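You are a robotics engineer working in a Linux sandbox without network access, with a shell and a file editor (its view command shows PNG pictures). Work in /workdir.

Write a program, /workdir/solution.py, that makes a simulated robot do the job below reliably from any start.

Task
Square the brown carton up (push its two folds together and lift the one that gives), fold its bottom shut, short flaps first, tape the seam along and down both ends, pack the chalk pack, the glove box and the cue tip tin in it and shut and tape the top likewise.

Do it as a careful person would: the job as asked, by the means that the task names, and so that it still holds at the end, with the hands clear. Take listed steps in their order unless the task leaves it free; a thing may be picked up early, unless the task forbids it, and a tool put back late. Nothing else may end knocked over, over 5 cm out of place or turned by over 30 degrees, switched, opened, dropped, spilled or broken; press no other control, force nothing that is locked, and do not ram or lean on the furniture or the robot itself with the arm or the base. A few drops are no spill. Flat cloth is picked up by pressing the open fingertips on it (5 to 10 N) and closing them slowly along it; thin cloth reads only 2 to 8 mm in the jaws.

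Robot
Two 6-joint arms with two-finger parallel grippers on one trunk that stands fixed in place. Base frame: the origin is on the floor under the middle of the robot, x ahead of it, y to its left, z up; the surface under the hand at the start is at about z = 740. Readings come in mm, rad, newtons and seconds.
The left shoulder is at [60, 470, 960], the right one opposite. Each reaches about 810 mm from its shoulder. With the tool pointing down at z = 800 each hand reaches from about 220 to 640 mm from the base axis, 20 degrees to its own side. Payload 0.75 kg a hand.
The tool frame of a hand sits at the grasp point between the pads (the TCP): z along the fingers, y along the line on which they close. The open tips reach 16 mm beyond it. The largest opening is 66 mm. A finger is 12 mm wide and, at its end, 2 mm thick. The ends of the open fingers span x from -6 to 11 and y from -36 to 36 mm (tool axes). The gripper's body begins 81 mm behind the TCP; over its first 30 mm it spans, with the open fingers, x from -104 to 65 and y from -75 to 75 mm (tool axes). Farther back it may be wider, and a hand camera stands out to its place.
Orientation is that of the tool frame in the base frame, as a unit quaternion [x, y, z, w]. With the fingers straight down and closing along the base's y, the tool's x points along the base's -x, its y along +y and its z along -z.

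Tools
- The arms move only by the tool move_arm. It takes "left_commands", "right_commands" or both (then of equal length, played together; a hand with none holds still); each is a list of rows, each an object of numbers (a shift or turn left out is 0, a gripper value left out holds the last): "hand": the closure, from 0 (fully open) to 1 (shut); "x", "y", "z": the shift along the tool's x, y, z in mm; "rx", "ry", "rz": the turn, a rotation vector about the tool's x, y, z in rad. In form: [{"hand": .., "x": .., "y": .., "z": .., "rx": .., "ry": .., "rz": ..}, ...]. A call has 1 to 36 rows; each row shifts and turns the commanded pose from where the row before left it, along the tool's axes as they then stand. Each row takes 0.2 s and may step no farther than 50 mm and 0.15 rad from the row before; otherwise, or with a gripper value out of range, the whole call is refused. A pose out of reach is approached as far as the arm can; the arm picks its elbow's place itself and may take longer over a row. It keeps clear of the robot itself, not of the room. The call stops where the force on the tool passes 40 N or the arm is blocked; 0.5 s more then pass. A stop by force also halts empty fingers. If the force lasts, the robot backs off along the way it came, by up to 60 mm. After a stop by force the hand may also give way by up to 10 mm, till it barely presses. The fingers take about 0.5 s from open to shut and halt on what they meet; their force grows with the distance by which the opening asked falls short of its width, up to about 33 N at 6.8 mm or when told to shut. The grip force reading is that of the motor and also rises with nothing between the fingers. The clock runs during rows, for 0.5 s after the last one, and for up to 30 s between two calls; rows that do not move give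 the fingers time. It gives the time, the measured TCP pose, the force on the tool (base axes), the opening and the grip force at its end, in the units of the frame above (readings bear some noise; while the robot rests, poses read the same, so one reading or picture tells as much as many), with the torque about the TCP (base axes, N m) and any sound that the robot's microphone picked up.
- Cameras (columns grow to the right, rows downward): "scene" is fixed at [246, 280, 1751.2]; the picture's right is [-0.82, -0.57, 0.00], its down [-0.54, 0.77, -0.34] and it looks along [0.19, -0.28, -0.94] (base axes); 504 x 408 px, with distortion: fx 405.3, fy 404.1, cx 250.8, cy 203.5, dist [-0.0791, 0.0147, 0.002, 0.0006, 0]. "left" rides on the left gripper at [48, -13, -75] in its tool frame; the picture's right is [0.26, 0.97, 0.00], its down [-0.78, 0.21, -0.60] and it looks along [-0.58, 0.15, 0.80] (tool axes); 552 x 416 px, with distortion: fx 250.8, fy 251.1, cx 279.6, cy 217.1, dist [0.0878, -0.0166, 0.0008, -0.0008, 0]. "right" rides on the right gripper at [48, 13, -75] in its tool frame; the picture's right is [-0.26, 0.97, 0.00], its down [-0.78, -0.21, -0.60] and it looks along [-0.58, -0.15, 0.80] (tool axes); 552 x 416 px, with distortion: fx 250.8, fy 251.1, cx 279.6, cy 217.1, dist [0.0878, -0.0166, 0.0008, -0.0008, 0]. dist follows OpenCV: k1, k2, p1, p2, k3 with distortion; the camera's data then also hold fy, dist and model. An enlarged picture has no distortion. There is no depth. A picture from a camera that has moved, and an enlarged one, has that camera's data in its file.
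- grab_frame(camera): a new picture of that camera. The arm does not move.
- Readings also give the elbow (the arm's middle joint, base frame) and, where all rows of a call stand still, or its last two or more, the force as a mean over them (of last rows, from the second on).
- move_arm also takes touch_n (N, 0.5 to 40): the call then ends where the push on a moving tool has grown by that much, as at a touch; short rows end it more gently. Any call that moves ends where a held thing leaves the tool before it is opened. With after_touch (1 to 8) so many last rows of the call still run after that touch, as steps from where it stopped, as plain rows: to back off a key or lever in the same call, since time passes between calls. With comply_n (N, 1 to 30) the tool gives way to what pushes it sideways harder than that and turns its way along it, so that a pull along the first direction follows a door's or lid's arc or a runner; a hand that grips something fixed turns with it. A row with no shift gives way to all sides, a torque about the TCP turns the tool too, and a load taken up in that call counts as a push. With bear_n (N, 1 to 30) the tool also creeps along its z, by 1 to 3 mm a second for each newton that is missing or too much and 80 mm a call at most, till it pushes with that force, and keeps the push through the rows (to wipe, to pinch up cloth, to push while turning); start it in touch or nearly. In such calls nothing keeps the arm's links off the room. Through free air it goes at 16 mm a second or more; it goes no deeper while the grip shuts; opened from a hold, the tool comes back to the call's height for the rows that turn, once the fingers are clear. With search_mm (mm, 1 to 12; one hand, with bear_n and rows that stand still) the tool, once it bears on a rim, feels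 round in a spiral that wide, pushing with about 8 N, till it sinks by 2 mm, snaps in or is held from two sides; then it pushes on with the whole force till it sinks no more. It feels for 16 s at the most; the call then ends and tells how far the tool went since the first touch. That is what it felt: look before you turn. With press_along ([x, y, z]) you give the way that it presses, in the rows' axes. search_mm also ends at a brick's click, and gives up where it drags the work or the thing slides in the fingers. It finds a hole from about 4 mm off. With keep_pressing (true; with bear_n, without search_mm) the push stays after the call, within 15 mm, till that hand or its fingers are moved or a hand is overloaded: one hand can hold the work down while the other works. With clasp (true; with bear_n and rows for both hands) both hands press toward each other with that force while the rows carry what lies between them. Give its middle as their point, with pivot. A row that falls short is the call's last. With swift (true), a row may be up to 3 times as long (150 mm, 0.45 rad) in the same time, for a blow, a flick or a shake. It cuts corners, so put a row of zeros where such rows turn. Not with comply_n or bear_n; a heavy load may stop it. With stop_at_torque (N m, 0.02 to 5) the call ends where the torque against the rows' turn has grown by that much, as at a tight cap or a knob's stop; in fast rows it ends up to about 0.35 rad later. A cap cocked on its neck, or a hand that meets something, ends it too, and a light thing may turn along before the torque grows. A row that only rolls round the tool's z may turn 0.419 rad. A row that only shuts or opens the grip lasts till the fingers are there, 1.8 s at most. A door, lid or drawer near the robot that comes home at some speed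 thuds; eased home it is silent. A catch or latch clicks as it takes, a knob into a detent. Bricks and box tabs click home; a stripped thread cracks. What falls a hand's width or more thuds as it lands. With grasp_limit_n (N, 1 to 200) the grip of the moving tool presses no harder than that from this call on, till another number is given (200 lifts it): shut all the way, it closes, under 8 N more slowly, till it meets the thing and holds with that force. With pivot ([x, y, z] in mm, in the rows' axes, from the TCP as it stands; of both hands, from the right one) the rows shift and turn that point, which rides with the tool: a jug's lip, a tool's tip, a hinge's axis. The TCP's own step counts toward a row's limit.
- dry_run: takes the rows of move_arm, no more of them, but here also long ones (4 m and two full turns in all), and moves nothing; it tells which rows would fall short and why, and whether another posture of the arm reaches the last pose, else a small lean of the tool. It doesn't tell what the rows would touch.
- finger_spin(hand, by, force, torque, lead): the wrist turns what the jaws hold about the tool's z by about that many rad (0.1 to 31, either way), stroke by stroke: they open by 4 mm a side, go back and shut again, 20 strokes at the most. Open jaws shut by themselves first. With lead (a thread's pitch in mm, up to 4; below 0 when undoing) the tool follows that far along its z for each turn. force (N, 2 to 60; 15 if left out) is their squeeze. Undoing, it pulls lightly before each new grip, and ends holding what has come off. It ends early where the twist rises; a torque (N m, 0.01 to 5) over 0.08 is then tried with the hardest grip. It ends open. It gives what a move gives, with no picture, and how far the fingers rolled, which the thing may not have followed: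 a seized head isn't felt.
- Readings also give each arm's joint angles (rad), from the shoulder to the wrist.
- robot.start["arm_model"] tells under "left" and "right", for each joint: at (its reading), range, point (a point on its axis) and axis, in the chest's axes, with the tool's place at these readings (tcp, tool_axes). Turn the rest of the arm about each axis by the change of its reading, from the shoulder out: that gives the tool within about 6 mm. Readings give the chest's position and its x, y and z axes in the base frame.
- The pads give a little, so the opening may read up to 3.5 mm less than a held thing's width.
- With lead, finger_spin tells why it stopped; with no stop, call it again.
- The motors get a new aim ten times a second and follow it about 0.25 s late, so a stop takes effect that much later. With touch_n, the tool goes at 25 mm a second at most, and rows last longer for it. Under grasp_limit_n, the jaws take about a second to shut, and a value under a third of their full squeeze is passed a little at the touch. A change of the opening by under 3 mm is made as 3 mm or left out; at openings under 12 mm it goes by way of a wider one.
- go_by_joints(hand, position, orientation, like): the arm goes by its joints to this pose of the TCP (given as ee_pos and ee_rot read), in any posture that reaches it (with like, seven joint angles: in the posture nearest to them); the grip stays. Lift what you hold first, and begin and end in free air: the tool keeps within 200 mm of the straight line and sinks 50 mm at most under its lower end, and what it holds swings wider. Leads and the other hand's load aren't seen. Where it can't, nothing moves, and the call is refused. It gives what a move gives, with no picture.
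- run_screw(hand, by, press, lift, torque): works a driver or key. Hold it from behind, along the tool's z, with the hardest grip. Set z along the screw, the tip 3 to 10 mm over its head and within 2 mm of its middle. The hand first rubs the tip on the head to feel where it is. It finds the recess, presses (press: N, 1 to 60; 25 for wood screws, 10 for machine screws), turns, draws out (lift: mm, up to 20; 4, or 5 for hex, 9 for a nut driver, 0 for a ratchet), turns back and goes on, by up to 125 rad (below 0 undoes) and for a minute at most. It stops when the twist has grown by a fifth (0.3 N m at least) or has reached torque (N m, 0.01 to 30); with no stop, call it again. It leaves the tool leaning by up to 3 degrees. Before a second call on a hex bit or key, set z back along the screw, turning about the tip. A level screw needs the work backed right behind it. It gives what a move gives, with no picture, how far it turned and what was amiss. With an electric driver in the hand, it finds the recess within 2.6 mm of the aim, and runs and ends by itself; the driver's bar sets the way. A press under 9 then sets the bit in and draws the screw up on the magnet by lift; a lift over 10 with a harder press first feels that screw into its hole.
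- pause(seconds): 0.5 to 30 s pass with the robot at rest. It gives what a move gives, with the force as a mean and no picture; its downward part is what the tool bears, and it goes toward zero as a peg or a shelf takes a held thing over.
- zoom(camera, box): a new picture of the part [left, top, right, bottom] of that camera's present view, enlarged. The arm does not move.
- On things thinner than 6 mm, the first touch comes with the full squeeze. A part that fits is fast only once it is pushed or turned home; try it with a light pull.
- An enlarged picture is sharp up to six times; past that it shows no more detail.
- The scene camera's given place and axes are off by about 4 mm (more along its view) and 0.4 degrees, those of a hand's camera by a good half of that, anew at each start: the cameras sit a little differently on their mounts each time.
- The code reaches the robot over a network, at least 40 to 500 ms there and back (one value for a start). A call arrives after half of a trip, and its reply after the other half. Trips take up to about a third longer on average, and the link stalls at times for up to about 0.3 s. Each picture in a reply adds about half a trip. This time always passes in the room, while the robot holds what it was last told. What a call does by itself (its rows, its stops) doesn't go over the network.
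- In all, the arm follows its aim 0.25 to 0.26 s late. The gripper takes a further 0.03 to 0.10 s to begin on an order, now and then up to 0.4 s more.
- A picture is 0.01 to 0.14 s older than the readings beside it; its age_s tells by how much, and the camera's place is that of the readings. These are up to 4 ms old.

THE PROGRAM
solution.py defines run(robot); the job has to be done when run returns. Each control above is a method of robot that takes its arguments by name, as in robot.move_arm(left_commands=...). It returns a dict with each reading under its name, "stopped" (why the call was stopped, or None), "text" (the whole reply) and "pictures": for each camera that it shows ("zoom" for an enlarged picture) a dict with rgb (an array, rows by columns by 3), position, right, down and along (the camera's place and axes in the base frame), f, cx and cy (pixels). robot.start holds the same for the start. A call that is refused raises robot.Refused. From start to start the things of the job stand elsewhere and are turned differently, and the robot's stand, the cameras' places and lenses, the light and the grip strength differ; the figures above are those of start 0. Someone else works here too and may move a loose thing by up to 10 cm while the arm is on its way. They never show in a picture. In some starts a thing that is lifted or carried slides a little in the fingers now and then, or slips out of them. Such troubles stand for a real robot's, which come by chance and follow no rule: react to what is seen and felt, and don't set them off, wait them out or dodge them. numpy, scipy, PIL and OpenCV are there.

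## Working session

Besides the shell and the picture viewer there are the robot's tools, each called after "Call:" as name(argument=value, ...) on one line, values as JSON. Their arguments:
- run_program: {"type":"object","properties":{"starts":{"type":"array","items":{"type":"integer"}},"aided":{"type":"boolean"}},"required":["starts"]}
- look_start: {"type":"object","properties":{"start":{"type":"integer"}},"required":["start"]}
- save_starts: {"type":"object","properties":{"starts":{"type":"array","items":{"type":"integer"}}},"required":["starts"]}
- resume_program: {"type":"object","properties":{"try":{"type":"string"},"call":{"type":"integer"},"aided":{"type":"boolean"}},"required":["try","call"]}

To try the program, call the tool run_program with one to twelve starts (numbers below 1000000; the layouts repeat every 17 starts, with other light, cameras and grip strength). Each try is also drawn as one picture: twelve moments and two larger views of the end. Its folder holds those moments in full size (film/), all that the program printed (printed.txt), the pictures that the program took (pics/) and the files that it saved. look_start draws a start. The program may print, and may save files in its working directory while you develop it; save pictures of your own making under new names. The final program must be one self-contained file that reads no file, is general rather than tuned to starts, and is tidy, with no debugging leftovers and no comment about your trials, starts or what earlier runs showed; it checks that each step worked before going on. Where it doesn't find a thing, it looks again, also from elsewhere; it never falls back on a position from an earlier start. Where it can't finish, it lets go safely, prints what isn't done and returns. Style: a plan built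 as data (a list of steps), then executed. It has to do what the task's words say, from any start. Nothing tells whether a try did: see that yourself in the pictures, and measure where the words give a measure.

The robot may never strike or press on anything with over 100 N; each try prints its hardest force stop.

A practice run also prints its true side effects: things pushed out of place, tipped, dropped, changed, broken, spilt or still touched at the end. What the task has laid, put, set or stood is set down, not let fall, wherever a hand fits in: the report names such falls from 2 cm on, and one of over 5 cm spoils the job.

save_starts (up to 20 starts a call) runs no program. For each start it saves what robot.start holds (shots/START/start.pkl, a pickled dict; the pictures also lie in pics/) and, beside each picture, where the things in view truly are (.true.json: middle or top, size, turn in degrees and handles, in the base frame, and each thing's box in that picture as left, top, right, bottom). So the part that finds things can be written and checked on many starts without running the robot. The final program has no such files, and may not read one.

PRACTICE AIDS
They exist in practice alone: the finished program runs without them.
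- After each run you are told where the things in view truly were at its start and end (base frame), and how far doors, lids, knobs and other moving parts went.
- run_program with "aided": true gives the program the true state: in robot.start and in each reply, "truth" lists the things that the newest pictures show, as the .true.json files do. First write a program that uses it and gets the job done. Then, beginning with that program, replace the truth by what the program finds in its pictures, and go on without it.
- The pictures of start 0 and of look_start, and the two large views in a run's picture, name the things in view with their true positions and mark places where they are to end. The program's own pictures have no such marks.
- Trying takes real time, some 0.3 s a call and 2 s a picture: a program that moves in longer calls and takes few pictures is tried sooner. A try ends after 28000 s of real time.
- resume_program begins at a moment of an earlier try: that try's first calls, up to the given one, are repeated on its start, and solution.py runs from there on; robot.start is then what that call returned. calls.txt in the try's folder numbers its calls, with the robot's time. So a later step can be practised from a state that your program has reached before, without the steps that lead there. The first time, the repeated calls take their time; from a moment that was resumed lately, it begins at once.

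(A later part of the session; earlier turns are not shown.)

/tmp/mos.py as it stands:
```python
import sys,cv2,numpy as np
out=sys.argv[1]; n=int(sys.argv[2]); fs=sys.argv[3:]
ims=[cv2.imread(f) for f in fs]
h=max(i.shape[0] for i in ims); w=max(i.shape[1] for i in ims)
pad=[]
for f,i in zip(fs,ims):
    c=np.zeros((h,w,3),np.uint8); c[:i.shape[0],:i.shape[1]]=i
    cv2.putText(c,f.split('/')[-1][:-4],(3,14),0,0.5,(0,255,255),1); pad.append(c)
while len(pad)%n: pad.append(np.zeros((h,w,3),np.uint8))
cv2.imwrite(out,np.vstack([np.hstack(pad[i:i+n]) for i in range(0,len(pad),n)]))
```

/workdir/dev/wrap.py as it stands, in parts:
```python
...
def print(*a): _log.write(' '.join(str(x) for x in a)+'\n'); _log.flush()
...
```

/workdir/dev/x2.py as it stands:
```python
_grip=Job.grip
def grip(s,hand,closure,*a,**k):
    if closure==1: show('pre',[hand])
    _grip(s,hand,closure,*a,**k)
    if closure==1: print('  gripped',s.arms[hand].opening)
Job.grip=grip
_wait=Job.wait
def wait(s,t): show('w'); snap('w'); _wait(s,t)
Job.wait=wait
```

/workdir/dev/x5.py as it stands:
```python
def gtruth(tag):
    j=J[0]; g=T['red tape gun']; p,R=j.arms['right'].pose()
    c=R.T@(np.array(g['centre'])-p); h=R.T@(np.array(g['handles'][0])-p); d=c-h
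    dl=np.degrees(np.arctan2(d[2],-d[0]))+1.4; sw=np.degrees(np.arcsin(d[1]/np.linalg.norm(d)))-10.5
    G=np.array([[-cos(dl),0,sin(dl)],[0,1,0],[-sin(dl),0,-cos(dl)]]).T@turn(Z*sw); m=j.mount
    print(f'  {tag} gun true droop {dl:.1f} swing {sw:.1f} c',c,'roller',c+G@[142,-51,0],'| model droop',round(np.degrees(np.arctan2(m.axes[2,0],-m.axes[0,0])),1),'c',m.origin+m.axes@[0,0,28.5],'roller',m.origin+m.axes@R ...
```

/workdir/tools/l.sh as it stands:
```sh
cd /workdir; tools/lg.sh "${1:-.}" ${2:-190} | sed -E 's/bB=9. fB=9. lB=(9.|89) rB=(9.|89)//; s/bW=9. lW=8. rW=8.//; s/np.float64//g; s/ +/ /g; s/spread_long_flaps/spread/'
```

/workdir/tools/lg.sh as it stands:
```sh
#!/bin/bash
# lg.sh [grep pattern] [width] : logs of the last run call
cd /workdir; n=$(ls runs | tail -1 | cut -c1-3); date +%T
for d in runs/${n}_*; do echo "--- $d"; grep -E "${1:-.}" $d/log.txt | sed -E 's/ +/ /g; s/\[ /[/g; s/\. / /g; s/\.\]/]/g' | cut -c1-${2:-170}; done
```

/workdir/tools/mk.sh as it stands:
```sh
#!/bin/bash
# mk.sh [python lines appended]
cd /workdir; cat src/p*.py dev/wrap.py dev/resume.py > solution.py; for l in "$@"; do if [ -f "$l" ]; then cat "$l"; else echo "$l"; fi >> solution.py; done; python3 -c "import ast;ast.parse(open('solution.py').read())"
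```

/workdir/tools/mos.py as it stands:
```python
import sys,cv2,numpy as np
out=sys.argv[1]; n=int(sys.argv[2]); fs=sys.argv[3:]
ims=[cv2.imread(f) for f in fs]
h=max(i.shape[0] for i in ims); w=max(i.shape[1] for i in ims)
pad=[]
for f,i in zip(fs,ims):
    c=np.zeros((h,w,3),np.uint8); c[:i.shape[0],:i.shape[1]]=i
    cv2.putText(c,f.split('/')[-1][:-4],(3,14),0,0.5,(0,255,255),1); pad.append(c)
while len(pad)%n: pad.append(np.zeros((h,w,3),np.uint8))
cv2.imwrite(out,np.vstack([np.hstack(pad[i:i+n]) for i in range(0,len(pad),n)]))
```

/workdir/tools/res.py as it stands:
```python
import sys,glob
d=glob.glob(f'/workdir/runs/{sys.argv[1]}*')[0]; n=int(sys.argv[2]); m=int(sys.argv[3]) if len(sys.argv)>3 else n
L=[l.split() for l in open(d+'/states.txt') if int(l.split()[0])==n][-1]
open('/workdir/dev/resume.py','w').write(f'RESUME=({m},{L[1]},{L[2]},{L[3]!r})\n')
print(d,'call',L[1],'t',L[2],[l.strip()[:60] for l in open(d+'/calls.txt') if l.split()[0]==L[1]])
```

```bash
cd /workdir && tools/l.sh . 200 | tail -50; cat dev/x6.py | head -40; ls runs/059_start14 runs/059_start14/pics | head -80
```

```text
 pack t=567 r aim[228.1 -27.6 862.6] err[3.1 -1.6 0 ] re0.7 F[-0.9 -0.5 -3.7] op0.0
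 pack t=567 #370 [405.3 -14.3 -1 ] tilt 90 bt=-22 ft=-24 gl[-19 -17 762] ch[-78 -8 760]
== 13 pack the cue tip tin t=570 #372
 carton #376 [399.8 -13.1 -1 87.1 -22.8 0.9 -20.2 -0.9] n295 s0.95 d1.2 err [-5.5 1.2 -0 ] bB=90 rB=90 bt=-22 ft=-24 gl[-19 -17 762] ch[-78 -8 760]
 cue tip tin #379 [523.9 339.7 -0 ] n51 s1.00 d1.9 err [-0.1 2.7 -0 ] 
 cue tip tin #382 [521.8 335.4 0 ] n50 s0.98 d0.8 err [-2.2 -1.6 0 ] 
 pre t=583 l aim[521.8 335.4 763 ] err[-0.6 -4.2 -0.2] re1.0 F[-4.8 1.4 3.4] op65.9
 gripped 48.2
 carton #388 [397.6 -12.7 -0.9 87.3 -24.4 0.3 -13.6 0.4] n182 s0.96 d1.8 err [-7.7 1.6 0.1] bt=-22 ft=-24 cu[5 -27 950] gl[-22 -15 762] ch[-81 -6 760]
 pack t=595 l aim[441.2 -49.8 779.8] err[1.1 0.8 -1.1] re0.3 F[-0.5 2.1 1.7] op48.2
 pack t=595 #390 [405.3 -14.3 -1 ] tilt 90 bt=-22 ft=-24 cu[49 -29 770] gl[-22 -15 762] ch[-81 -6 760]
 pack t=597 l aim[441.2 -49.8 771.8] err[0.8 2.2 -0.5] re0.4 F[-4.8 8 4 ] op48.2
 pack t=597 #392 [405.3 -14.3 -1 ] tilt 90 bt=-22 ft=-24 cu[49 -28 763] gl[-22 -15 762] ch[-81 -6 760]
 pack t=602 l aim[399.2 -49.1 960 ] err[-0.7 -0.2 -8.2] re0.9 F[0.3 0.9 -4.4] op59.0
 pack t=602 #395 [405.3 -14.3 -1 ] tilt 90 bt=-22 ft=-24 cu[50 -28 759] gl[-26 -14 762] ch[-81 -6 760]
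== 14 fold the top's short flaps t=605 #397
 carton #401 [399.8 -13.1 -1 87.2 -24.1 0.8 -20.2 -0.8] n290 s0.97 d1.3 err [-5.5 1.1 0 ] bB=90 rB=90 bt=-22 ft=-24 cu[50 -28 759] gl[-26 -14 762] ch[-81 -6 760]
 carton #405 [399.3 -13.5 -1.2 87 -24.4 0.4 -24.1 -1.3] n177 s0.94 d1.1 err [-6 0.8 -0.2] bt=-22 ft=-24 cu[50 -28 759] gl[-26 -14 762] ch[-81 -6 760]
 pre t=615 r aim[398.1 -113.1 895.3] err[0.8 -1.2 1.2] re0.4 F[0.7 0.7 2.6] op46.1
 gripped 2.5
 carton #414 [410.7 -30.7 -89 87.4 -23.3 2.6 -19 2.1] n284 s0.94 d1.2 err [-3.1 3 0 ] lB=90 rB=90 bt=-22 ft=-23 cu[49 -23 759] gl[-27 -11 762] ch[-82 -3 760]
 carton #418 [411.1 -29.5 91 87.1 -20.8 2.9 -24.3 2.9] n115 s0.86 d0.5 err [-2.7 4.1 -0 ] bt=-22 ft=-23 cu[-48 25 759] gl[28 11 762] ch[83 2 760]
 w t=635 l aim[412.2 55.8 801.8] err[3.6 1.1 4.4] re1.0 F[0.5 -3.5 6.3] op0.0
 w t=635 r aim[415.2 -117 801.8] err[2.9 -4.2 0.9] re0.6 F[1.2 4.7 2.1] op0.0
 w t=635 #420 [407.8 -36 90 ] tilt 90 bt=-22 ft=-23 lt=150 rt=149 cu[-48 25 759] gl[26 16 762] ch[81 7 760]
 carton #426 [405.7 -31.6 89.9 87.7 -19.6 87 -23.5 87 ] n329 s0.96 d1.1 err [-2 4.4 -0.1] lB=90 rB=90 bt=-22 ft=-23 lt=89 rt=89 cu[-49 32 759] gl[26 16 762] ch[81 7 760]
== 15 fold the top's long flaps t=648 #426
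 carton #429 [405.6 -31.8 89.9 87.6 -19.7 87 -23.5 87 ] n325 s0.96 d1.1 err [-2.2 4.2 -0.1] lB=90 rB=90 bt=-22 ft=-23 lt=89 rt=89 cu[-48 26 759] gl[27 12 762] ch[82 4 760]
 carton #433 [403.2 -30.9 89.9 87.3 -20.1 87 -23 87 ] n273 s0.96 d0.9 err [-4.5 5.1 -0.1] bt=-22 ft=-23 lt=89 rt=89 cu[-48 25 759] gl[27 12 762] ch[82 4 760]
 pre t=654 l aim[306.1 -31.5 895.5] err[1.3 0.4 -0.2] re0.5 F[-0.3 -1.5 2 ] op45.7
 gripped 2.5
 carton #442 [386 -57.4 20.7 87.4 -21.5 90 -22.5 87 ] n305 s0.98 d1.2 err [1.5 1.3 -0.3] bB=90 fB=90 lB=90 bt=-22 ft=-23 lt=89 rt=89 cu[-43 33 759] gl[33 20 762] ch[87 12 760]
 carton #446 [384.5 -57.9 20.8 87.6 -22.2 78 -23.4 87 ] n103 s0.94 d0.6 err [-0 0.7 -0.2] bt=-22 ft=-23 lt=89 rt=89 gl[29 13 762] ch[84 4 760]
 w t=677 l aim[378.3 -37 843.1] err[3.1 -0.3 -0.9] re0.5 F[-1.8 4.4 6.9] op32.8
 w t=677 r aim[393.7 -77.7 843.1] err[3.2 -0.1 3.2] re0.5 F[-3.5 -1 6.5] op32.8
 w t=677 #448 [384.5 -59.7 21 ] tilt 90 bt=84 ft=90 lt=90 rt=90 gl[29 13 762] ch[84 4 760]
 carton #454 [385 -57.5 20.9 87.5 48.9 81 52.8 120 ] n271 s0.98 d1.2 err [0.5 2.2 -0.1] bB=90 fB=90 lB=90 bt=49 ft=53 lt=89 rt=89 
== 16 tape the top t=695 #454
 carton #457 [384.9 -57.5 20.9 87.4 48.9 84 52.8 120 ] n276 s0.98 d1.2 err [0.4 2.2 -0.1] bB=90 fB=90 bt=49 ft=53 lt=89 rt=89 
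 tape gun #460 [548.1 -497.6 -9.8] n197 s0.93 d1.5 err [1.1 1.4 0.2] 
 tape gun #463 [557.4 -500.5 -10.2] n78 s0.70 d1.4 err [10.4 -1.5 -0.2] 
 pre t=704 r aim[507.7 -507.8 766.5] err[-0 3 -1.6] re1.0 F[-5.3 0.7 1.9] op50.0
 gripped 22.0
 carton #472 [382.9 -57.4 21 87.4 47.6 84 52.4 102 ] n158 s0.96 d0.7 err [-1.6 2.3 -0 ] bB=90 fB=90 rB=90 bt=49 ft=53 lt=89 rt=89 gl[31 12 762] ch[85 3 760]
 SOUND heard 727.3 rip
 SOUND heard 733.9 snap
== 17 put the tape gun back t=764 #483
 STOP 775.8 stopped in row 6 (right hand): the force on the tool passed its limit at 40 N (the readings are from after the stop); the commanded pose is now the measured one
return_gun <move <move <play 
EXC <run_path>.Setback: a move was stopped: stopped in row 6 (right hand): the force on the tool passed its limit at 40 N (the readings are from after the stop); the commanded pose is now the measured
_mg=measure_gun
def measure_gun(job): _mg(job); print('  fit',LASTFIT[0].x,fs(),LASTFIT[0].doubt); gtruth('measured')
def exp(job):
    swing(job,TAPING_POSE) if 0 else None
    take_gun(job); measure_gun(job)
_mv=Job.move
def move(s,*a,**k):
    _mv(s,*a,**k)
    import inspect
    f=inspect.stack()[1].function
    if f in VERB:
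        show(f,[h for h in SIDE if h in k]); snap(f,radius=190)
        if 'right' in k and 'right' in s.held and T['red tape gun']['n']>=NC[0]-1: gtruth('  ')
Job.move=move
VERB={'roll','return_gun'}
PLAN+=[Step('gun',exp,()),Step('tape',lay_tape,()),Step('back',return_gun,())]
runs/059_start14:
calls.txt
film
film.png
log.txt
pics
printed.txt
solution.py
states.txt
views.txt

runs/059_start14/pics:
393_left.json
393_left.png
394_scene.json
394_scene.png
396_zoom.json
396_zoom.png
397_left.json
397_left.png
398_right.json
398_right.png
400_zoom.json
400_zoom.png
401_left.json
401_left.png
403_zoom.json
403_zoom.png
404_left.json
404_left.png
409_zoom.json
409_zoom.png
410_right.json
410_right.png
413_zoom.json
413_zoom.png
416_zoom.json
416_zoom.png
418_zoom.json
418_zoom.png
420_zoom.json
420_zoom.png
423_zoom.json
423_zoom.png
425_zoom.json
425_zoom.png
427_left.json
427_left.png
429_zoom.json
429_zoom.png
430_left.json
430_left.png
431_right.json
431_right.png
433_zoom.json
433_zoom.png
434_left.json
434_left.png
436_zoom.json
436_zoom.png
437_left.json
437_left.png
443_zoom.json
443_zoom.png
444_right.json
444_right.png
446_zoom.json
446_zoom.png
448_zoom.json
448_zoom.png
451_zoom.json
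451_zoom.png
453_left.json
453_left.png
455_zoom.json
455_zoom.png
456_left.json
456_left.png
457_right.json
457_right.png
```

```bash
cd /workdir && sed '/^def exp/,/take_gun(job); measure_gun/d; /^PLAN+=/d' dev/x6.py > dev/g.py && cat >> dev/g.py <<'E'
_roll=roll
def roll(job,c,way,holder=None,step=6):
    if not SPLIT: return _roll(job,c,way,holder,step)
    st=step if isinstance(step,tuple) else (step,)
    for i,w in enumerate(way): print('  way',w); _roll(job,c,(w,),holder,st[min(i,len(st)-1)])
SPLIT=True
E
python3 tools/res.py 059 16 && tools/mk.sh dev/x2.py dev/x5.py dev/g.py "LAST=17"; head -3 runs/059_start14/calls.txt; grep -n "" runs/059_start14/calls.txt | sed -n '455,490p' | cut -c1-150
```

```text
/workdir/runs/059_start14 call 454 t 695.0 ['454 695.4 s grab_frame']
1 3.4 s move_arm
2 3.5 s grab_frame
3 3.6 s grab_frame
455:455 695.9 s zoom
456:456 696.0 s grab_frame
457:457 696.1 s grab_frame
458:458 698.9 s move_arm
459:459 699.0 s zoom
460:460 699.1 s grab_frame
461:461 701.1 s move_arm
462:462 701.2 s zoom
463:463 701.3 s grab_frame
464:464 704.3 s move_arm
465:465 706.0 s move_arm
466:466 710.5 s move_arm
467:467 715.5 s move_arm
468:468 715.5 s zoom
469:469 715.6 s grab_frame
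470:470 720.8 s move_arm
471:471 720.9 s zoom
472:472 721.0 s grab_frame
473:473 724.1 s move_arm
474:474 727.3 s move_arm
475:475 733.9 s move_arm
476:476 741.3 s move_arm
477:477 746.9 s move_arm
478:478 750.9 s move_arm
479:479 757.3 s move_arm
480:480 759.1 s move_arm
481:481 759.9 s move_arm
482:482 762.9 s move_arm
483:483 763.7 s move_arm
484:484 769.5 s move_arm
485:485 774.1 s move_arm
486:486 775.8 s move_arm
```

Call:
resume_program(try="059_start14", call=454, aided=true)

```text
start 14: the program ran to its end; ended at 807 s after 87 calls; force stops 0; side effects: none; picture: runs/060_start14/film.png
truly, at the start (base frame, mm): brown carton middle [351.0, -79.0, 742.0], turned -67.0 degrees; chalk pack middle [354.0, 232.0, 753.0], turned -168.0 degrees; brown carton inside top [310.0, -96.0, 818.0], turned -67.0 degrees; glove box middle [481.0, 130.0, 756.0], turned 114.0 degrees; cue tip tin middle [527.0, -5.0, 752.0], turned 6.0 degrees; brown carton front bottom flap middle [269.0, -113.0, 742.0], turned to 0.0 degrees (shut 90.0, open 0.0); brown carton left bottom flap middle [260.0, -79.0, 748.0], turned to 0.0 degrees (shut 90.0, open 0.0); brown carton left wall middle [338.0, -47.0, 748.0], turned to 2.0 degrees (shut 90.0, open 0.0); brown carton back wall middle [409.0, -218.0, 751.0], turned to 178.0 degrees (shut 90.0, open 0.0); brown carton back bottom flap middle [327.0, -252.0, 751.0], turned to 0.0 degrees (shut 90.0, open 0.0); brown carton left top flap middle [416.0, -14.0, 748.0], turned to 0.0 degrees (shut 90.0, open 0.0); brown carton front top flap middle [434.0, -45.0, 742.0], turned to 0.0 degrees (shut 90.0, open 0.0); brown carton right bottom flap middle [344.0, -283.0, 744.0], turned to -0.0 degrees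 (shut 90.0, open 0.0); brown carton right wall middle [423.0, -250.0, 744.0], turned to 2.0 degrees (shut 90.0, open 0.0); brown carton back top flap middle [491.0, -184.0, 751.0], turned to 0.0 degrees (shut 90.0, open 0.0); brown carton right top flap middle [501.0, -218.0, 744.0], turned to -0.0 degrees (shut 90.0, open 0.0)
truly, at the end (base frame, mm): brown carton middle [358.0, 17.0, 792.0], turned 19.0 degrees; chalk pack middle [462.0, -22.0, 760.0], turned -71.0 degrees; glove box middle [408.0, -32.0, 762.0], turned -75.0 degrees; brown carton front top flap middle [368.0, -12.0, 866.0], turned to 53.3 degrees (shut 90.0, open 0.0); brown carton right top flap middle [456.0, -31.0, 840.0], turned to 88.8 degrees (shut 90.0, open 0.0); brown carton back top flap middle [405.0, -97.0, 866.0], turned to 53.2 degrees (shut 90.0, open 0.0); brown carton left top flap middle [316.0, -77.0, 840.0], turned to 89.2 degrees (shut 90.0, open 0.0); brown carton right wall middle [492.0, -17.0, 792.0], turned to 87.5 degrees (shut 90.0, open 0.0); brown carton right bottom flap middle [456.0, -31.0, 745.0], turned to 89.7 degrees (shut 90.0, open 0.0); brown carton back wall middle [415.0, -126.0, 792.0], turned to 92.5 degrees (shut 90.0, open 0.0); brown carton left wall middle [281.0, -92.0, 792.0], turned to 87.5 degrees (shut 90.0, open 0.0); brown carton back bottom flap middle [402.0, -90.0, 742.0], turned to 90.0 degrees (shut 90.0, open 0.0); red tape gun middle [545.0, -496.0, 769.0], turned -10.0 degrees; leaflet middle [736.0, -53.0, 873.0], turned -91.0 degrees
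truly, parts that move: brown carton front bottom flap turns from 90 (shut) to 0 (open) degrees: 0 at the start, 0 to 90.2 on the way, 90 at the end; brown carton left bottom flap turns from 90 (shut) to 0 (open) degrees: 0 at the start, 0 to 89.9 on the way, 89.7 at the end; brown carton left wall turns from 90 (shut) to 0 (open) degrees: 2 at the start, 2 to 87.5 on the way, 87.5 at the end; brown carton back wall turns from 90 (shut) to 0 (open) degrees: 178 at the start, 92.5 to 178 on the way, 92.5 at the end; brown carton back bottom flap turns from 90 (shut) to 0 (open) degrees: 0 at the start, 0 to 90.1 on the way, 90 at the end; brown carton left top flap turns from 90 (shut) to 0 (open) degrees: 0 at the start, 0 to 150.3 on the way, 89.2 at the end; brown carton front top flap turns from 90 (shut) to 0 (open) degrees: 0 at the start, -24.7 to 90.4 on the way, 53.3 at the end; brown carton right bottom flap turns from 90 (shut) to 0 (open) degrees: -0 at the start, -0 to 89.8 on the way, 89.7 at the end
```

```bash
cd /workdir && tools/l.sh . 200 | sed 's/bB=.*rB=90//; s/ gl\[.*//; s/| model droop/|/' | head -90
```

```text
16:25:27
--- runs/060_start14
== 16 tape the top t=695 #455
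 carton #458 [385.2 -57.5 21 87.4 48.8 81 52.7 120 ] n276 s0.98 d1.2 err [0.7 2.1 -0 ] bB=90 fB=90 lB=90 bt=49 ft=53 lt=89 rt=89 ch[85 3 760]
 tape gun #461 [548.4 -497.5 -10 ] n177 s0.85 d1.5 err [1.4 1.5 -0 ] 
 tape gun #464 [551.5 -499.1 -9.7] n105 s0.78 d1.5 err [4.5 -0.1 0.3] 
 pre t=704 r aim[508 -507.6 766.5] err[-0.3 1.9 -2 ] re1.0 F[-6 0.3 1.3] op50.0
 gripped 22.0
 fit [10.2 4.7 0.1 2.3] n147 s0.89 d2.1 [0.1 2.1 1.4 1.6]
 measured gun true droop 39.8 swing 0.0 c [-34.3 21.4 21.7] roller [-143.4 -29.5 112.6] | 37.9 c [-37.4 16.3 21.4] roller [-150.4 -33.3 108.3] op 22.0
 carton #473 [382.9 -57.3 21 87.4 47.7 84 52.4 120 ] n159 s0.96 d0.7 err [-1.6 2.3 -0 ]  bt=49 ft=53 lt=89 rt=89
 way (142, 30, 30, -8, 0, 0)
 roll t=725 l aim[355.4 -69 845 ] err[1.2 0.1 -3.3] re0.5 F[1.3 -5.1 13.6] op65.5
 roll t=725 r aim[517.8 -6.7 875 ] err[3.5 -3.9 -2.2] re0.4 F[-8.2 -5.5 -4.3] op22.0
 roll t=725 #476 [384.5 -59.7 21 ] tilt 90  bt=90 ft=90 lt=90 rt=90
 gun true droop 39.7 swing 0.5 c [-36.3 22.4 17.9] roller [-145.9 -27.3 108.9] | 37.9 c [-37.4 16.3 21.4] roller [-150.4 -33.3 108.3] op 22.0
 way (140, -20, 22, -8, 0, 0)
 roll t=727 l aim[355.4 -69 845 ] err[1.2 0.1 -3.2] re0.4 F[-0.3 -3.5 13.4] op65.5
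 roll t=727 r aim[516 -7.4 825 ] err[-1.3 -3.7 -3.7] re0.9 F[-8.8 -6.4 -5.1] op22.0
 roll t=727 #478 [384.5 -59.7 21 ] tilt 90  bt=90 ft=90 lt=90 rt=90
 gun true droop 40.2 swing 0.0 c [-35.6 21.5 18.4] roller [-144.1 -29.3 110.1] | 37.9 c [-37.4 16.3 21.4] roller [-150.4 -33.3 108.3] op 22.0
 way (136, -48, 14, -8, 0, 0)
 roll t=728 l aim[355.4 -69 845 ] err[1.1 0.1 -3.2] re0.3 F[1.1 -4 12.7] op65.5
 roll t=728 r aim[512.2 -8.8 797 ] err[0.4 -3.3 -3.4] re0.8 F[-11 -7.4 -5.1] op22.0
 roll t=728 #480 [384.5 -59.7 21 ] tilt 90  bt=90 ft=90 lt=90 rt=90
 gun true droop 40.0 swing 0.4 c [-34.8 22.1 17.7] roller [-143.9 -27.8 109.2] | 37.9 c [-37.4 16.3 21.4] roller [-150.4 -33.3 108.3] op 22.0
 way (126, -48, 14, -8, 0, 0)
 roll t=729 l aim[355.4 -69 845 ] err[1.1 0.2 -3.2] re0.3 F[1.1 -4.3 12.9] op65.5
 roll t=729 r aim[502.9 -12.4 797 ] err[2.3 -5.5 -12.7] re1.5 F[12.4 7.1 -3.7] op22.0
 roll t=729 #482 [384.5 -59.7 21 ] tilt 90  bt=90 ft=90 lt=90 rt=90
 gun true droop 39.9 swing 0.6 c [-35.6 22.1 17.6] roller [-145 -27.4 109 ] | 37.9 c [-37.4 16.3 21.4] roller [-150.4 -33.3 108.3] op 22.0
 way (125.5, -48, 14, -8, -6, 0)
 SOUND heard 730.3 rip
 roll t=730 l aim[355.4 -69 845 ] err[1 0.3 -3.2] re0.3 F[-1.2 -4.7 12.2] op65.5
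 roll t=730 r aim[502.4 -12.6 797 ] err[-6.6 -2.8 -12.2] re2.8 F[13.1 8.1 -4.7] op22.3
 roll t=730 #484 [384.5 -59.7 21 ] tilt 90  bt=90 ft=90 lt=90 rt=90
 gun true droop 42.2 swing 2.2 c [-34.1 21.9 19.2] roller [-140.6 -23.7 115.8] | 37.9 c [-37.4 16.3 21.4] roller [-150.4 -33.3 108.3] op 22.3
 way (125.5, -48, 14, -8, -7, 0)
 roll t=732 l aim[355.4 -69 845 ] err[1.1 0.3 -3.1] re0.4 F[-2.2 -4.9 13.8] op65.5
 roll t=732 r aim[502.4 -12.6 797 ] err[-14.1 -1.3 -12.8] re3.8 F[15.2 8.7 -5.1] op23.0
 roll t=732 #486 [384.5 -59.7 21 ] tilt 90  bt=90 ft=90 lt=90 rt=90
 gun true droop 47.7 swing 5.4 c [-33.2 23.7 21.4] roller [-131.6 -13.8 129.4] | 37.9 c [-38 23.2 23.3] roller [-151 -26.4 110.2] op 23.0
 way (125.5, -28, 19, -8, -7, 0)
 roll t=733 l aim[355.4 -69 845 ] err[1.1 0.3 -3.1] re0.4 F[-2.6 -3.9 14.3] op65.5
 roll t=733 r aim[502.4 -12.6 817 ] err[-14.9 -1.8 -14.1] re4.0 F[13.4 7.7 -5.4] op23.0
 roll t=733 #488 [384.5 -59.7 21 ] tilt 90  bt=90 ft=90 lt=90 rt=90
 gun true droop 48.0 swing 5.6 c [-33.4 24.2 21.7] roller [-131.4 -12.7 130.3] | 37.9 c [-38 23.2 23.3] roller [-151 -26.4 110.2] op 23.0
 way (125.5, -8, 24, -8, -6, 0)
 roll t=735 l aim[355.4 -69 845 ] err[1 0.4 -3.2] re0.3 F[-1 -5.8 13.6] op65.5
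 roll t=735 r aim[502.4 -12.6 837 ] err[-15.5 0.3 -13.6] re3.7 F[11.1 7.5 -5 ] op23.0
 roll t=735 #490 [384.5 -59.7 21 ] tilt 90  bt=90 ft=90 lt=90 rt=90
 gun true droop 48.4 swing 5.6 c [-33.9 24.2 22.8] roller [-131.1 -12.8 132.1] | 37.9 c [-38 23.2 23.3] roller [-151 -26.4 110.2] op 23.0
 way (124, 6, 26, -7, -2, -1)
 roll t=736 l aim[355.4 -69 845 ] err[1.1 0.3 -3.2] re0.2 F[-1.4 0.3 13.9] op65.5
 roll t=736 r aim[501 -13.1 851 ] err[-7.6 0.7 -10.9] re2.1 F[9.1 5.7 -3.5] op22.7
 roll t=736 #492 [384.5 -59.7 21 ] tilt 90  bt=90 ft=90 lt=90 rt=90
 gun true droop 49.2 swing 3.7 c [-34.4 22.9 23.5] roller [-129.1 -18.9 133.3] | 37.9 c [-38 23.2 23.3] roller [-151 -26.4 110.2] op 22.7
 way (116, 17, 27, -5, 0, -1)
 roll t=738 l aim[355.4 -69 845 ] err[1.1 0.3 -3.2] re0.2 F[1.8 -0.3 12.3] op65.5
 roll t=738 r aim[493.5 -16 862 ] err[0.2 0.1 -8.5] re1.0 F[7.9 5.8 -5 ] op22.7
 roll t=738 #494 [384.5 -59.7 21 ] tilt 90  bt=90 ft=90 lt=90 rt=90
 gun true droop 48.7 swing 4.1 c [-34.8 23.2 22.8] roller [-130.6 -17.5 132 ] | 37.9 c [-38 23.2 23.3] roller [-151 -26.4 110.2] op 22.7
 way (104, 15, 26, -3, 0, 0)
 roll t=739 l aim[355.4 -69 845 ] err[1 0.3 -3.2] re0.2 F[1.9 -1 12.7] op65.5
 roll t=739 r aim[482.3 -20.3 860 ] err[0.4 -0.8 -9.1] re1.1 F[7.8 6.8 -4.2] op22.7
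 roll t=739 #496 [384.5 -59.7 21 ] tilt 90  bt=90 ft=90 lt=90 rt=90
 gun true droop 48.7 swing 3.5 c [-35.1 22.1 23 ] roller [-130.8 -20.2 131.7] | 37.9 c [-38 23.2 23.3] roller [-151 -26.4 110.2] op 22.7
 way (99, 12, 26, -2, -1, 9)
 roll t=740 l aim[355.4 -69 845 ] err[1.1 0.3 -3.2] re0.2 F[0.8 -2.8 12.3] op65.5
 roll t=740 r aim[477.7 -22.1 857 ] err[-1.2 -3.9 -4.9] re1.4 F[6.2 3.6 1.6] op22.7
 roll t=740 #498 [384.5 -59.7 21 ] tilt 90  bt=90 ft=90 lt=90 rt=90
 gun true droop 49.0 swing 4.3 c [-34.5 22.6 22.9] roller [-129.9 -17.6 132.7] | 37.9 c [-38 23.2 23.3] roller [-151 -26.4 110.2] op 22.7
 way (55, 12, 24, 0, -1, 10)
 SOUND heard 742.6 snap
 roll t=743 l aim[355.4 -69 845 ] err[1.1 0.3 -3.3] re0.2 F[0.4 -1.2 13.1] op65.5
 roll t=743 r aim[436.6 -37.8 857 ] err[-3.9 -3.2 -4.4] re1.5 F[6.2 4.6 1.8] op22.7
 roll t=743 #500 [384.5 -59.7 21 ] tilt 90  bt=90 ft=90 lt=90 rt=90
 gun true droop 49.0 swing 4.0 c [-34.8 21.8 23.5] roller [-130.1 -19.2 133.1] | 37.9 c [-38 23.2 23.3] roller [-151 -26.4 110.2] op 22.7
 way (-70, 12, 47, 3, -1, 9)
 roll t=756 r aim[319.9 -82.6 857 ] err[-2.4 -3.3 -1.7] re2.1 F[3.3 2.2 1.1] op22.7
 roll t=756 #503 [384.5 -59.7 21 ] tilt 90  bt=53 ft=90 lt=90 rt=90
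 gun true droop 48.7 swing 4.4 c [-36.4 21.9 24.4] roller [-132.4 -18 133.8] | 37.9 c [-34.8 24.9 20.9] roller [-147.8 -24.6 107.7] op 22.7
 way (-104, 12, 50, 4, -1, 8)
 roll t=762 l aim[431.9 -39.6 845 ] err[0.6 0.3 1.1] re0.6 F[-0.1 -0.5 15.8] op0.0
 roll t=762 r aim[288.1 -94.8 857 ] err[0.1 -4.2 -0.7] re1.8 F[4 4.6 0.2] op22.7
 roll t=762 #506 [384.5 -59.7 21 ] tilt 90  bt=53 ft=90 lt=90 rt=90
 gun true droop 48.8 swing 4.8 c [-36.1 21.8 24.3] roller [-132 -17.2 134 ] | 37.9 c [-33.9 26.1 20.2] roller [-146.9 -23.4 107 ] op 22.7
 way (-118, 9, 50, 5, 0, 6)
 roll t=763 l aim[431.9 -39.6 845 ] err[0.6 0.3 1.1] re0.7 F[1.3 1.1 15.8] op0.0
 roll t=763 r aim[275.1 -99.8 854 ] err[3.6 -2.9 2.5] re1.0 F[3.4 3.2 0.9] op22.7
```

```bash
cd /workdir && cd runs/060_start14/pics && python3 /workdir/tools/mos.py /tmp/m1.png 4 $(ls *zoom.png | sed -n '6,17p') && python3 -c "
import cv2; i=cv2.imread('/tmp/m1.png'); cv2.imwrite('/tmp/m1.png',cv2.resize((255*(i/255.)**0.7).astype('uint8'),None,fx=.8,fy=.8,interpolation=3))"; cd /workdir; grep -l "true droop" runs/*/log.txt
```

```text
runs/038_start14/log.txt
runs/039_start14/log.txt
runs/040_start14/log.txt
runs/041_start14/log.txt
runs/044_start14/log.txt
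runs/045_start14/log.txt
runs/046_start14/log.txt
runs/047_start14/log.txt
runs/060_start14/log.txt
```

View /tmp/m1.png

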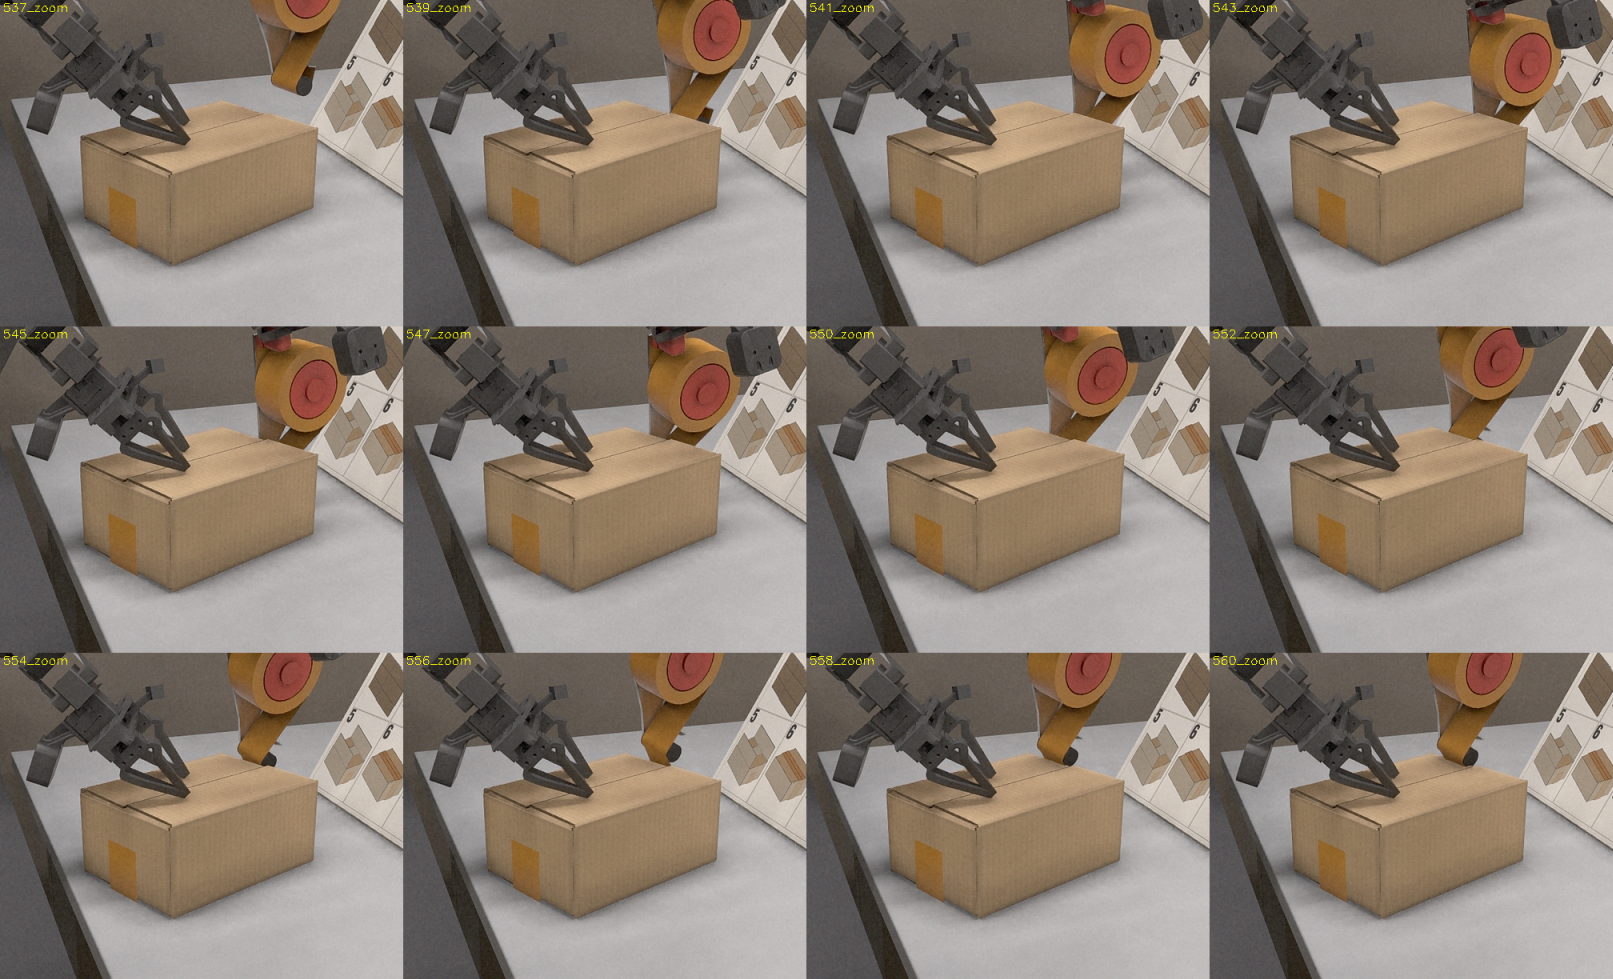

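```bash
cd /workdir && cat runs/047_start14/log.txt | sed -E 's/bB=.*rB=9.//; s/bW=.*//; s/\| model droop/|/; s/np.float64//g; s/ +/ /g' | cut -c1-170 | head -40; echo; cat runs/046_start14/log.txt | sed -E 's/bB=.*rB=9.//; s/bW=.*//; s/\| model droop/|/; s/np.float64//g; s/ +/ /g' | cut -c1-170 | head -24
```

```text
== 8 tape t=328 #213
 carton #216 [378.8 -93.6 19.9 92.3 50.5 83.9 51.5 84. ] n159 s0.98 d0.8 err [-0.9 2.3 -0.1] bB=53 fB=53 lB=89 rB=89 
(125.5, -48, 14, -8, -6, 0) err [ -7.9 -1.7 -12.6] rot [ 0.4 2.9 -0.5] [31. 30. 62. 52. 64. 89.]
 gun true droop 39.1 swing 2.5 c [-36.4 22.4 14.4] roller [-148.3 -22.3 105.3] | 36.4 c [-39.4 15.1 19.5] roller [-154.7 -34.6 103.3] op 22.3
 SOUND heard 346.8 rip, rip
 SOUND heard 348.8 rip
(55, 12, 24, 0, -1, 10) err [-4.1 -3.7 -5.2] rot [-0.1 1.1 -0.3] [33. 7. 89. 56. 61. 74.]
 gun true droop 43.3 swing 3.9 c [-37.3 22.4 18.3] roller [-142.9 -18.8 117.9] | 36.4 c [-40.1 22.6 21.6] roller [-155.4 -27. 105.3] op 22.3
 SOUND heard 362.0 rip, rip, rip, rip
(-70, 12, 47, 3, -1, 9) err [-5.8 -0. -2.4] rot [ 1.3 1.2 -0.7] [ 46. -31. 139. 75. 36. 39.]
 gun true droop 42.2 swing 4.1 c [-38.8 22.7 18.5] roller [-146.5 -17.9 116.1] | 36.4 c [-36.3 24.7 18.8] roller [-151.5 -25. 102.5] op 22.3
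 SOUND heard 372.7 rip
 SOUND heard 373.7 rip
(-126, -10, 66, 16, 6, 0) err [-1.8 2.3 -1.4] rot [-0. -0.7 0.9] [ 35. -41. 166. 98. 56. -14.]
 gun true droop 40.2 swing 1.7 c [-39.6 18.1 18.4] roller [-149.2 -28.8 111. ] | 36.4 c [-34.9 26.4 17.8] roller [-150.2 -23.2 101.6] op 22.3
 SOUND heard 375.6 rip
(-126, -46, 66, 16, 6, 0) err [-0. 1.5 2.3] rot [-0. -1.3 0.8] [ 35. -28. 170. 108. 59. -32.]
 gun true droop 40.0 swing 1.2 c [-39.9 17.5 18.8] roller [-149.5 -30.4 110.8] | 36.4 c [-34.9 26.4 17.8] roller [-150.2 -23.2 101.6] op 22.3
(-126, -46, 45, 10, 5, 0) err [ 3.4 -3.3 -0.7] rot [-0.4 -1.4 0.3] [ 43. -33. 152. 84. 44. 23.]
 gun true droop 39.7 swing 1.2 c [-40.3 18.2 17.9] roller [-150.4 -29.9 109.2] | 36.4 c [-34.9 26.4 17.8] roller [-150.2 -23.2 101.6] op 22.3
 SOUND heard 381.1 snap
(-131, -46, 29, 6, 4, 0) err [ 5.3 -3.6 0.7] rot [-0.5 -1.5 0.6] [ 42. -25. 137. 67. 48. 54.]
 gun true droop 39.9 swing 0.6 c [-39.9 18.4 18.4] roller [-149.1 -31.1 109.9] | 36.4 c [-34.9 26.4 17.8] roller [-150.2 -23.2 101.6] op 22.3
(-145, -42, 32, 6, 0, 0) err [ 4.2 -2.9 0.9] rot [-0.1 -1.2 0.2] [ 45. -31. 141. 68. 45. 53.]
 gun true droop 39.4 swing 1.3 c [-40.4 19.1 17.2] roller [-151. -28.6 108.1] | 36.4 c [-34.9 26.4 17.8] roller [-150.2 -23.2 101.6] op 22.0
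(-155, -20, 34, 6, 0, 0) err [ 1.9 -3.3 -0.1] rot [-0. -0.6 -0.1] [ 48. -36. 141. 63. 44. 60.]
 gun true droop 39.8 swing 1.2 c [-40.1 19. 17.5] roller [-150. -28.9 109. ] | 36.4 c [-34.9 26.4 17.8] roller [-150.2 -23.2 101.6] op 22.0
(-155, 60, 34, 6, 0, 0) err [-1.6 -1.2 0.3] rot [ 0.2 -0.7 0.7] [ 48. -38. 127. 51. 53. 78.]
 gun true droop 39.6 swing 0.9 c [-41.1 19.2 16.8] roller [-151.1 -29.7 107.9] | 36.4 c [-34.9 26.4 17.8] roller [-150.2 -23.2 101.6] op 22.0
== 9 back t=391 #244
 tape gun #252 [ 547.9 -497.6 -10.3] n174 s0.80 d1.5 err [ 0.9 1.4 -0.3] 
== end t=409 #252

== 20 exp t=366 #224
 SOUND heard 373.0 rip
(-127, -10, 72, 6, 0, 12) err [ 3.7 -2.2 2.5] F [-5.5, -2.0, 1.1] rot [-0.5 -1.2 0.1] [ 51. -41. 173. 125. 44. -36.]
 gun true droop 36.3 swing -2.1 c [-41.6 15.8 17.1] roller [-154.5 -40.4 99.9] | 36.4 c [-36.7 24.5 17.7] roller [-151.9 -25.2 101.5] op 22.3
(-127, -35, 72, 6, 0, 12) err [ 6.3 -6.1 3.6] F [-4.2, -0.8, 0.8] rot [-0.5 -1.5 -0.6] [ 51. -29. 176. 135. 54. -51.]
 gun true droop 36.4 swing -3.1 c [-41.1 15.2 17. ] roller [-153. -43.4 99.5] | 36.4 c [-36.7 24.5 17.7] roller [-151.9 -25.2 101.5] op 22.7
(-135, -35, 72, 0, 0, 12) err [11.9 -5.3 7.3] F [5.1, 1.7, -8.2] rot [ 0.2 -1.9 -0.7] [ 55. -32. 177. 139. 52. -52.]
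 gun true droop 36.1 swing -3.5 c [-41.2 14.7 17. ] roller [-153.1 -44.9 98.7] | 36.4 c [-36.7 24.5 17.7] roller [-151.9 -25.2 101.5] op 22.7
(-180, 30, 60, 0, 0, 12) err [ 8. -4.1 3.4] F [1.3, -0.9, -6.5] rot [ 0.3 -1.9 -0.1] [ 69. -63. 158. 58. 23. 54.]
 gun true droop 37.0 swing -2.9 c [-40.4 17.8 16.8] roller [-151.6 -40.3 100.5] | 36.4 c [-36.7 24.5 17.7] roller [-151.9 -25.2 101.5] op 22.7
 SOUND heard 382.1 snap
(-195, 50, 55, 0, 0, 12) err [ 8.4 -5.2 -2. ] F [0.2, -1.3, -8.6] rot [-0.3 -1.5 -0.5] [ 71. -63. 151. 41. 29. 76.]
 gun true droop 36.9 swing -3.4 c [-39.6 17.5 16.9] roller [-150.6 -41.8 100.1] | 36.4 c [-36.7 24.5 17.7] roller [-151.9 -25.2 101.5] op 22.7
(-140, -30, 52, 0, 0, 0) err [10.8 -6.5 2.6] F [-0.6, 0.1, -1.0] rot [-0.6 -1.5 -0.2] [ 74. -42. 158. 130. 7. -9.]
 gun true droop 36.4 swing -3.0 c [-42.2 17.9 17.4] roller [-154.1 -40.4 100.1] | 36.4 c [-36.7 24.5 17.7] roller [-151.9 -25.2 101.5] op 22.7
(-125.5, -35, 54, 6, 0) err [15.7 -8.8 7.7] F [-5.0, 0.1, -1.0] rot [-1.3 -3.1 -0.2] [ 71. -39. 159. 143. 12. -25.]
 gun true droop 35.2 swing -4.7 c [-42.3 14.7 16.7] roller [-154.6 -47.8 95.8] | 36.4 c [-36.7 24.5 17.7] roller [-151.9 -25.2 101.5] op 23.0
(-125.5, -70, 54, 6, 0) err [17.6 -8.1 9.4] F [-2.8, -0.7, 1.0] rot [-1. -3. -0.] [ 71. -31. 163. 161. 23. -44.]
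 gun true droop 35.7 swing -5.3 c [-42.1 14.8 17.1] roller [-153.2 -49.1 96.8] | 36.4 c [-36.7 24.5 17.7] roller [-151.9 -25.2 101.5] op 23.4
(-128, -70, 38, 4, 0) err [11.9 -4.2 7.1] F [-8.5, -4.8, -3.2] rot [-0.7 -2.7 0.8] [ 54. -30. 150. 87. 27. 35.]
 gun true droop 35.3 swing -5.0 c [-41.4 15.8 16. ] roller [-153.2 -47.3 95.2] | 36.4 c [-36.7 24.5 17.7] roller [-151.9 -25.2 101.5] op 23.4
(-131, -68, 30, 4, 0) err [8.5 2.1 7.2] F [-11.8, -4.5, -2.1] rot [ 0.1 -2.3 1.6] [ 48. -26. 142. 73. 36. 52.]
 gun true droop 34.7 swing -5.3 c [-41.6 15.2 15.5] roller [-153.9 -48.8 93.3] | 36.4 c [-36.7 24.5 17.7] roller [-151.9 -25.2 101.5] op 23.4
(-150, -50, 35, 0, 0) err [11.3 -6.4 3.5] F [3.9, 3.5, -4.1] rot [-0.2 -1.4 -0.7] [ 56. -35. 147. 69. 28. 57.]
```

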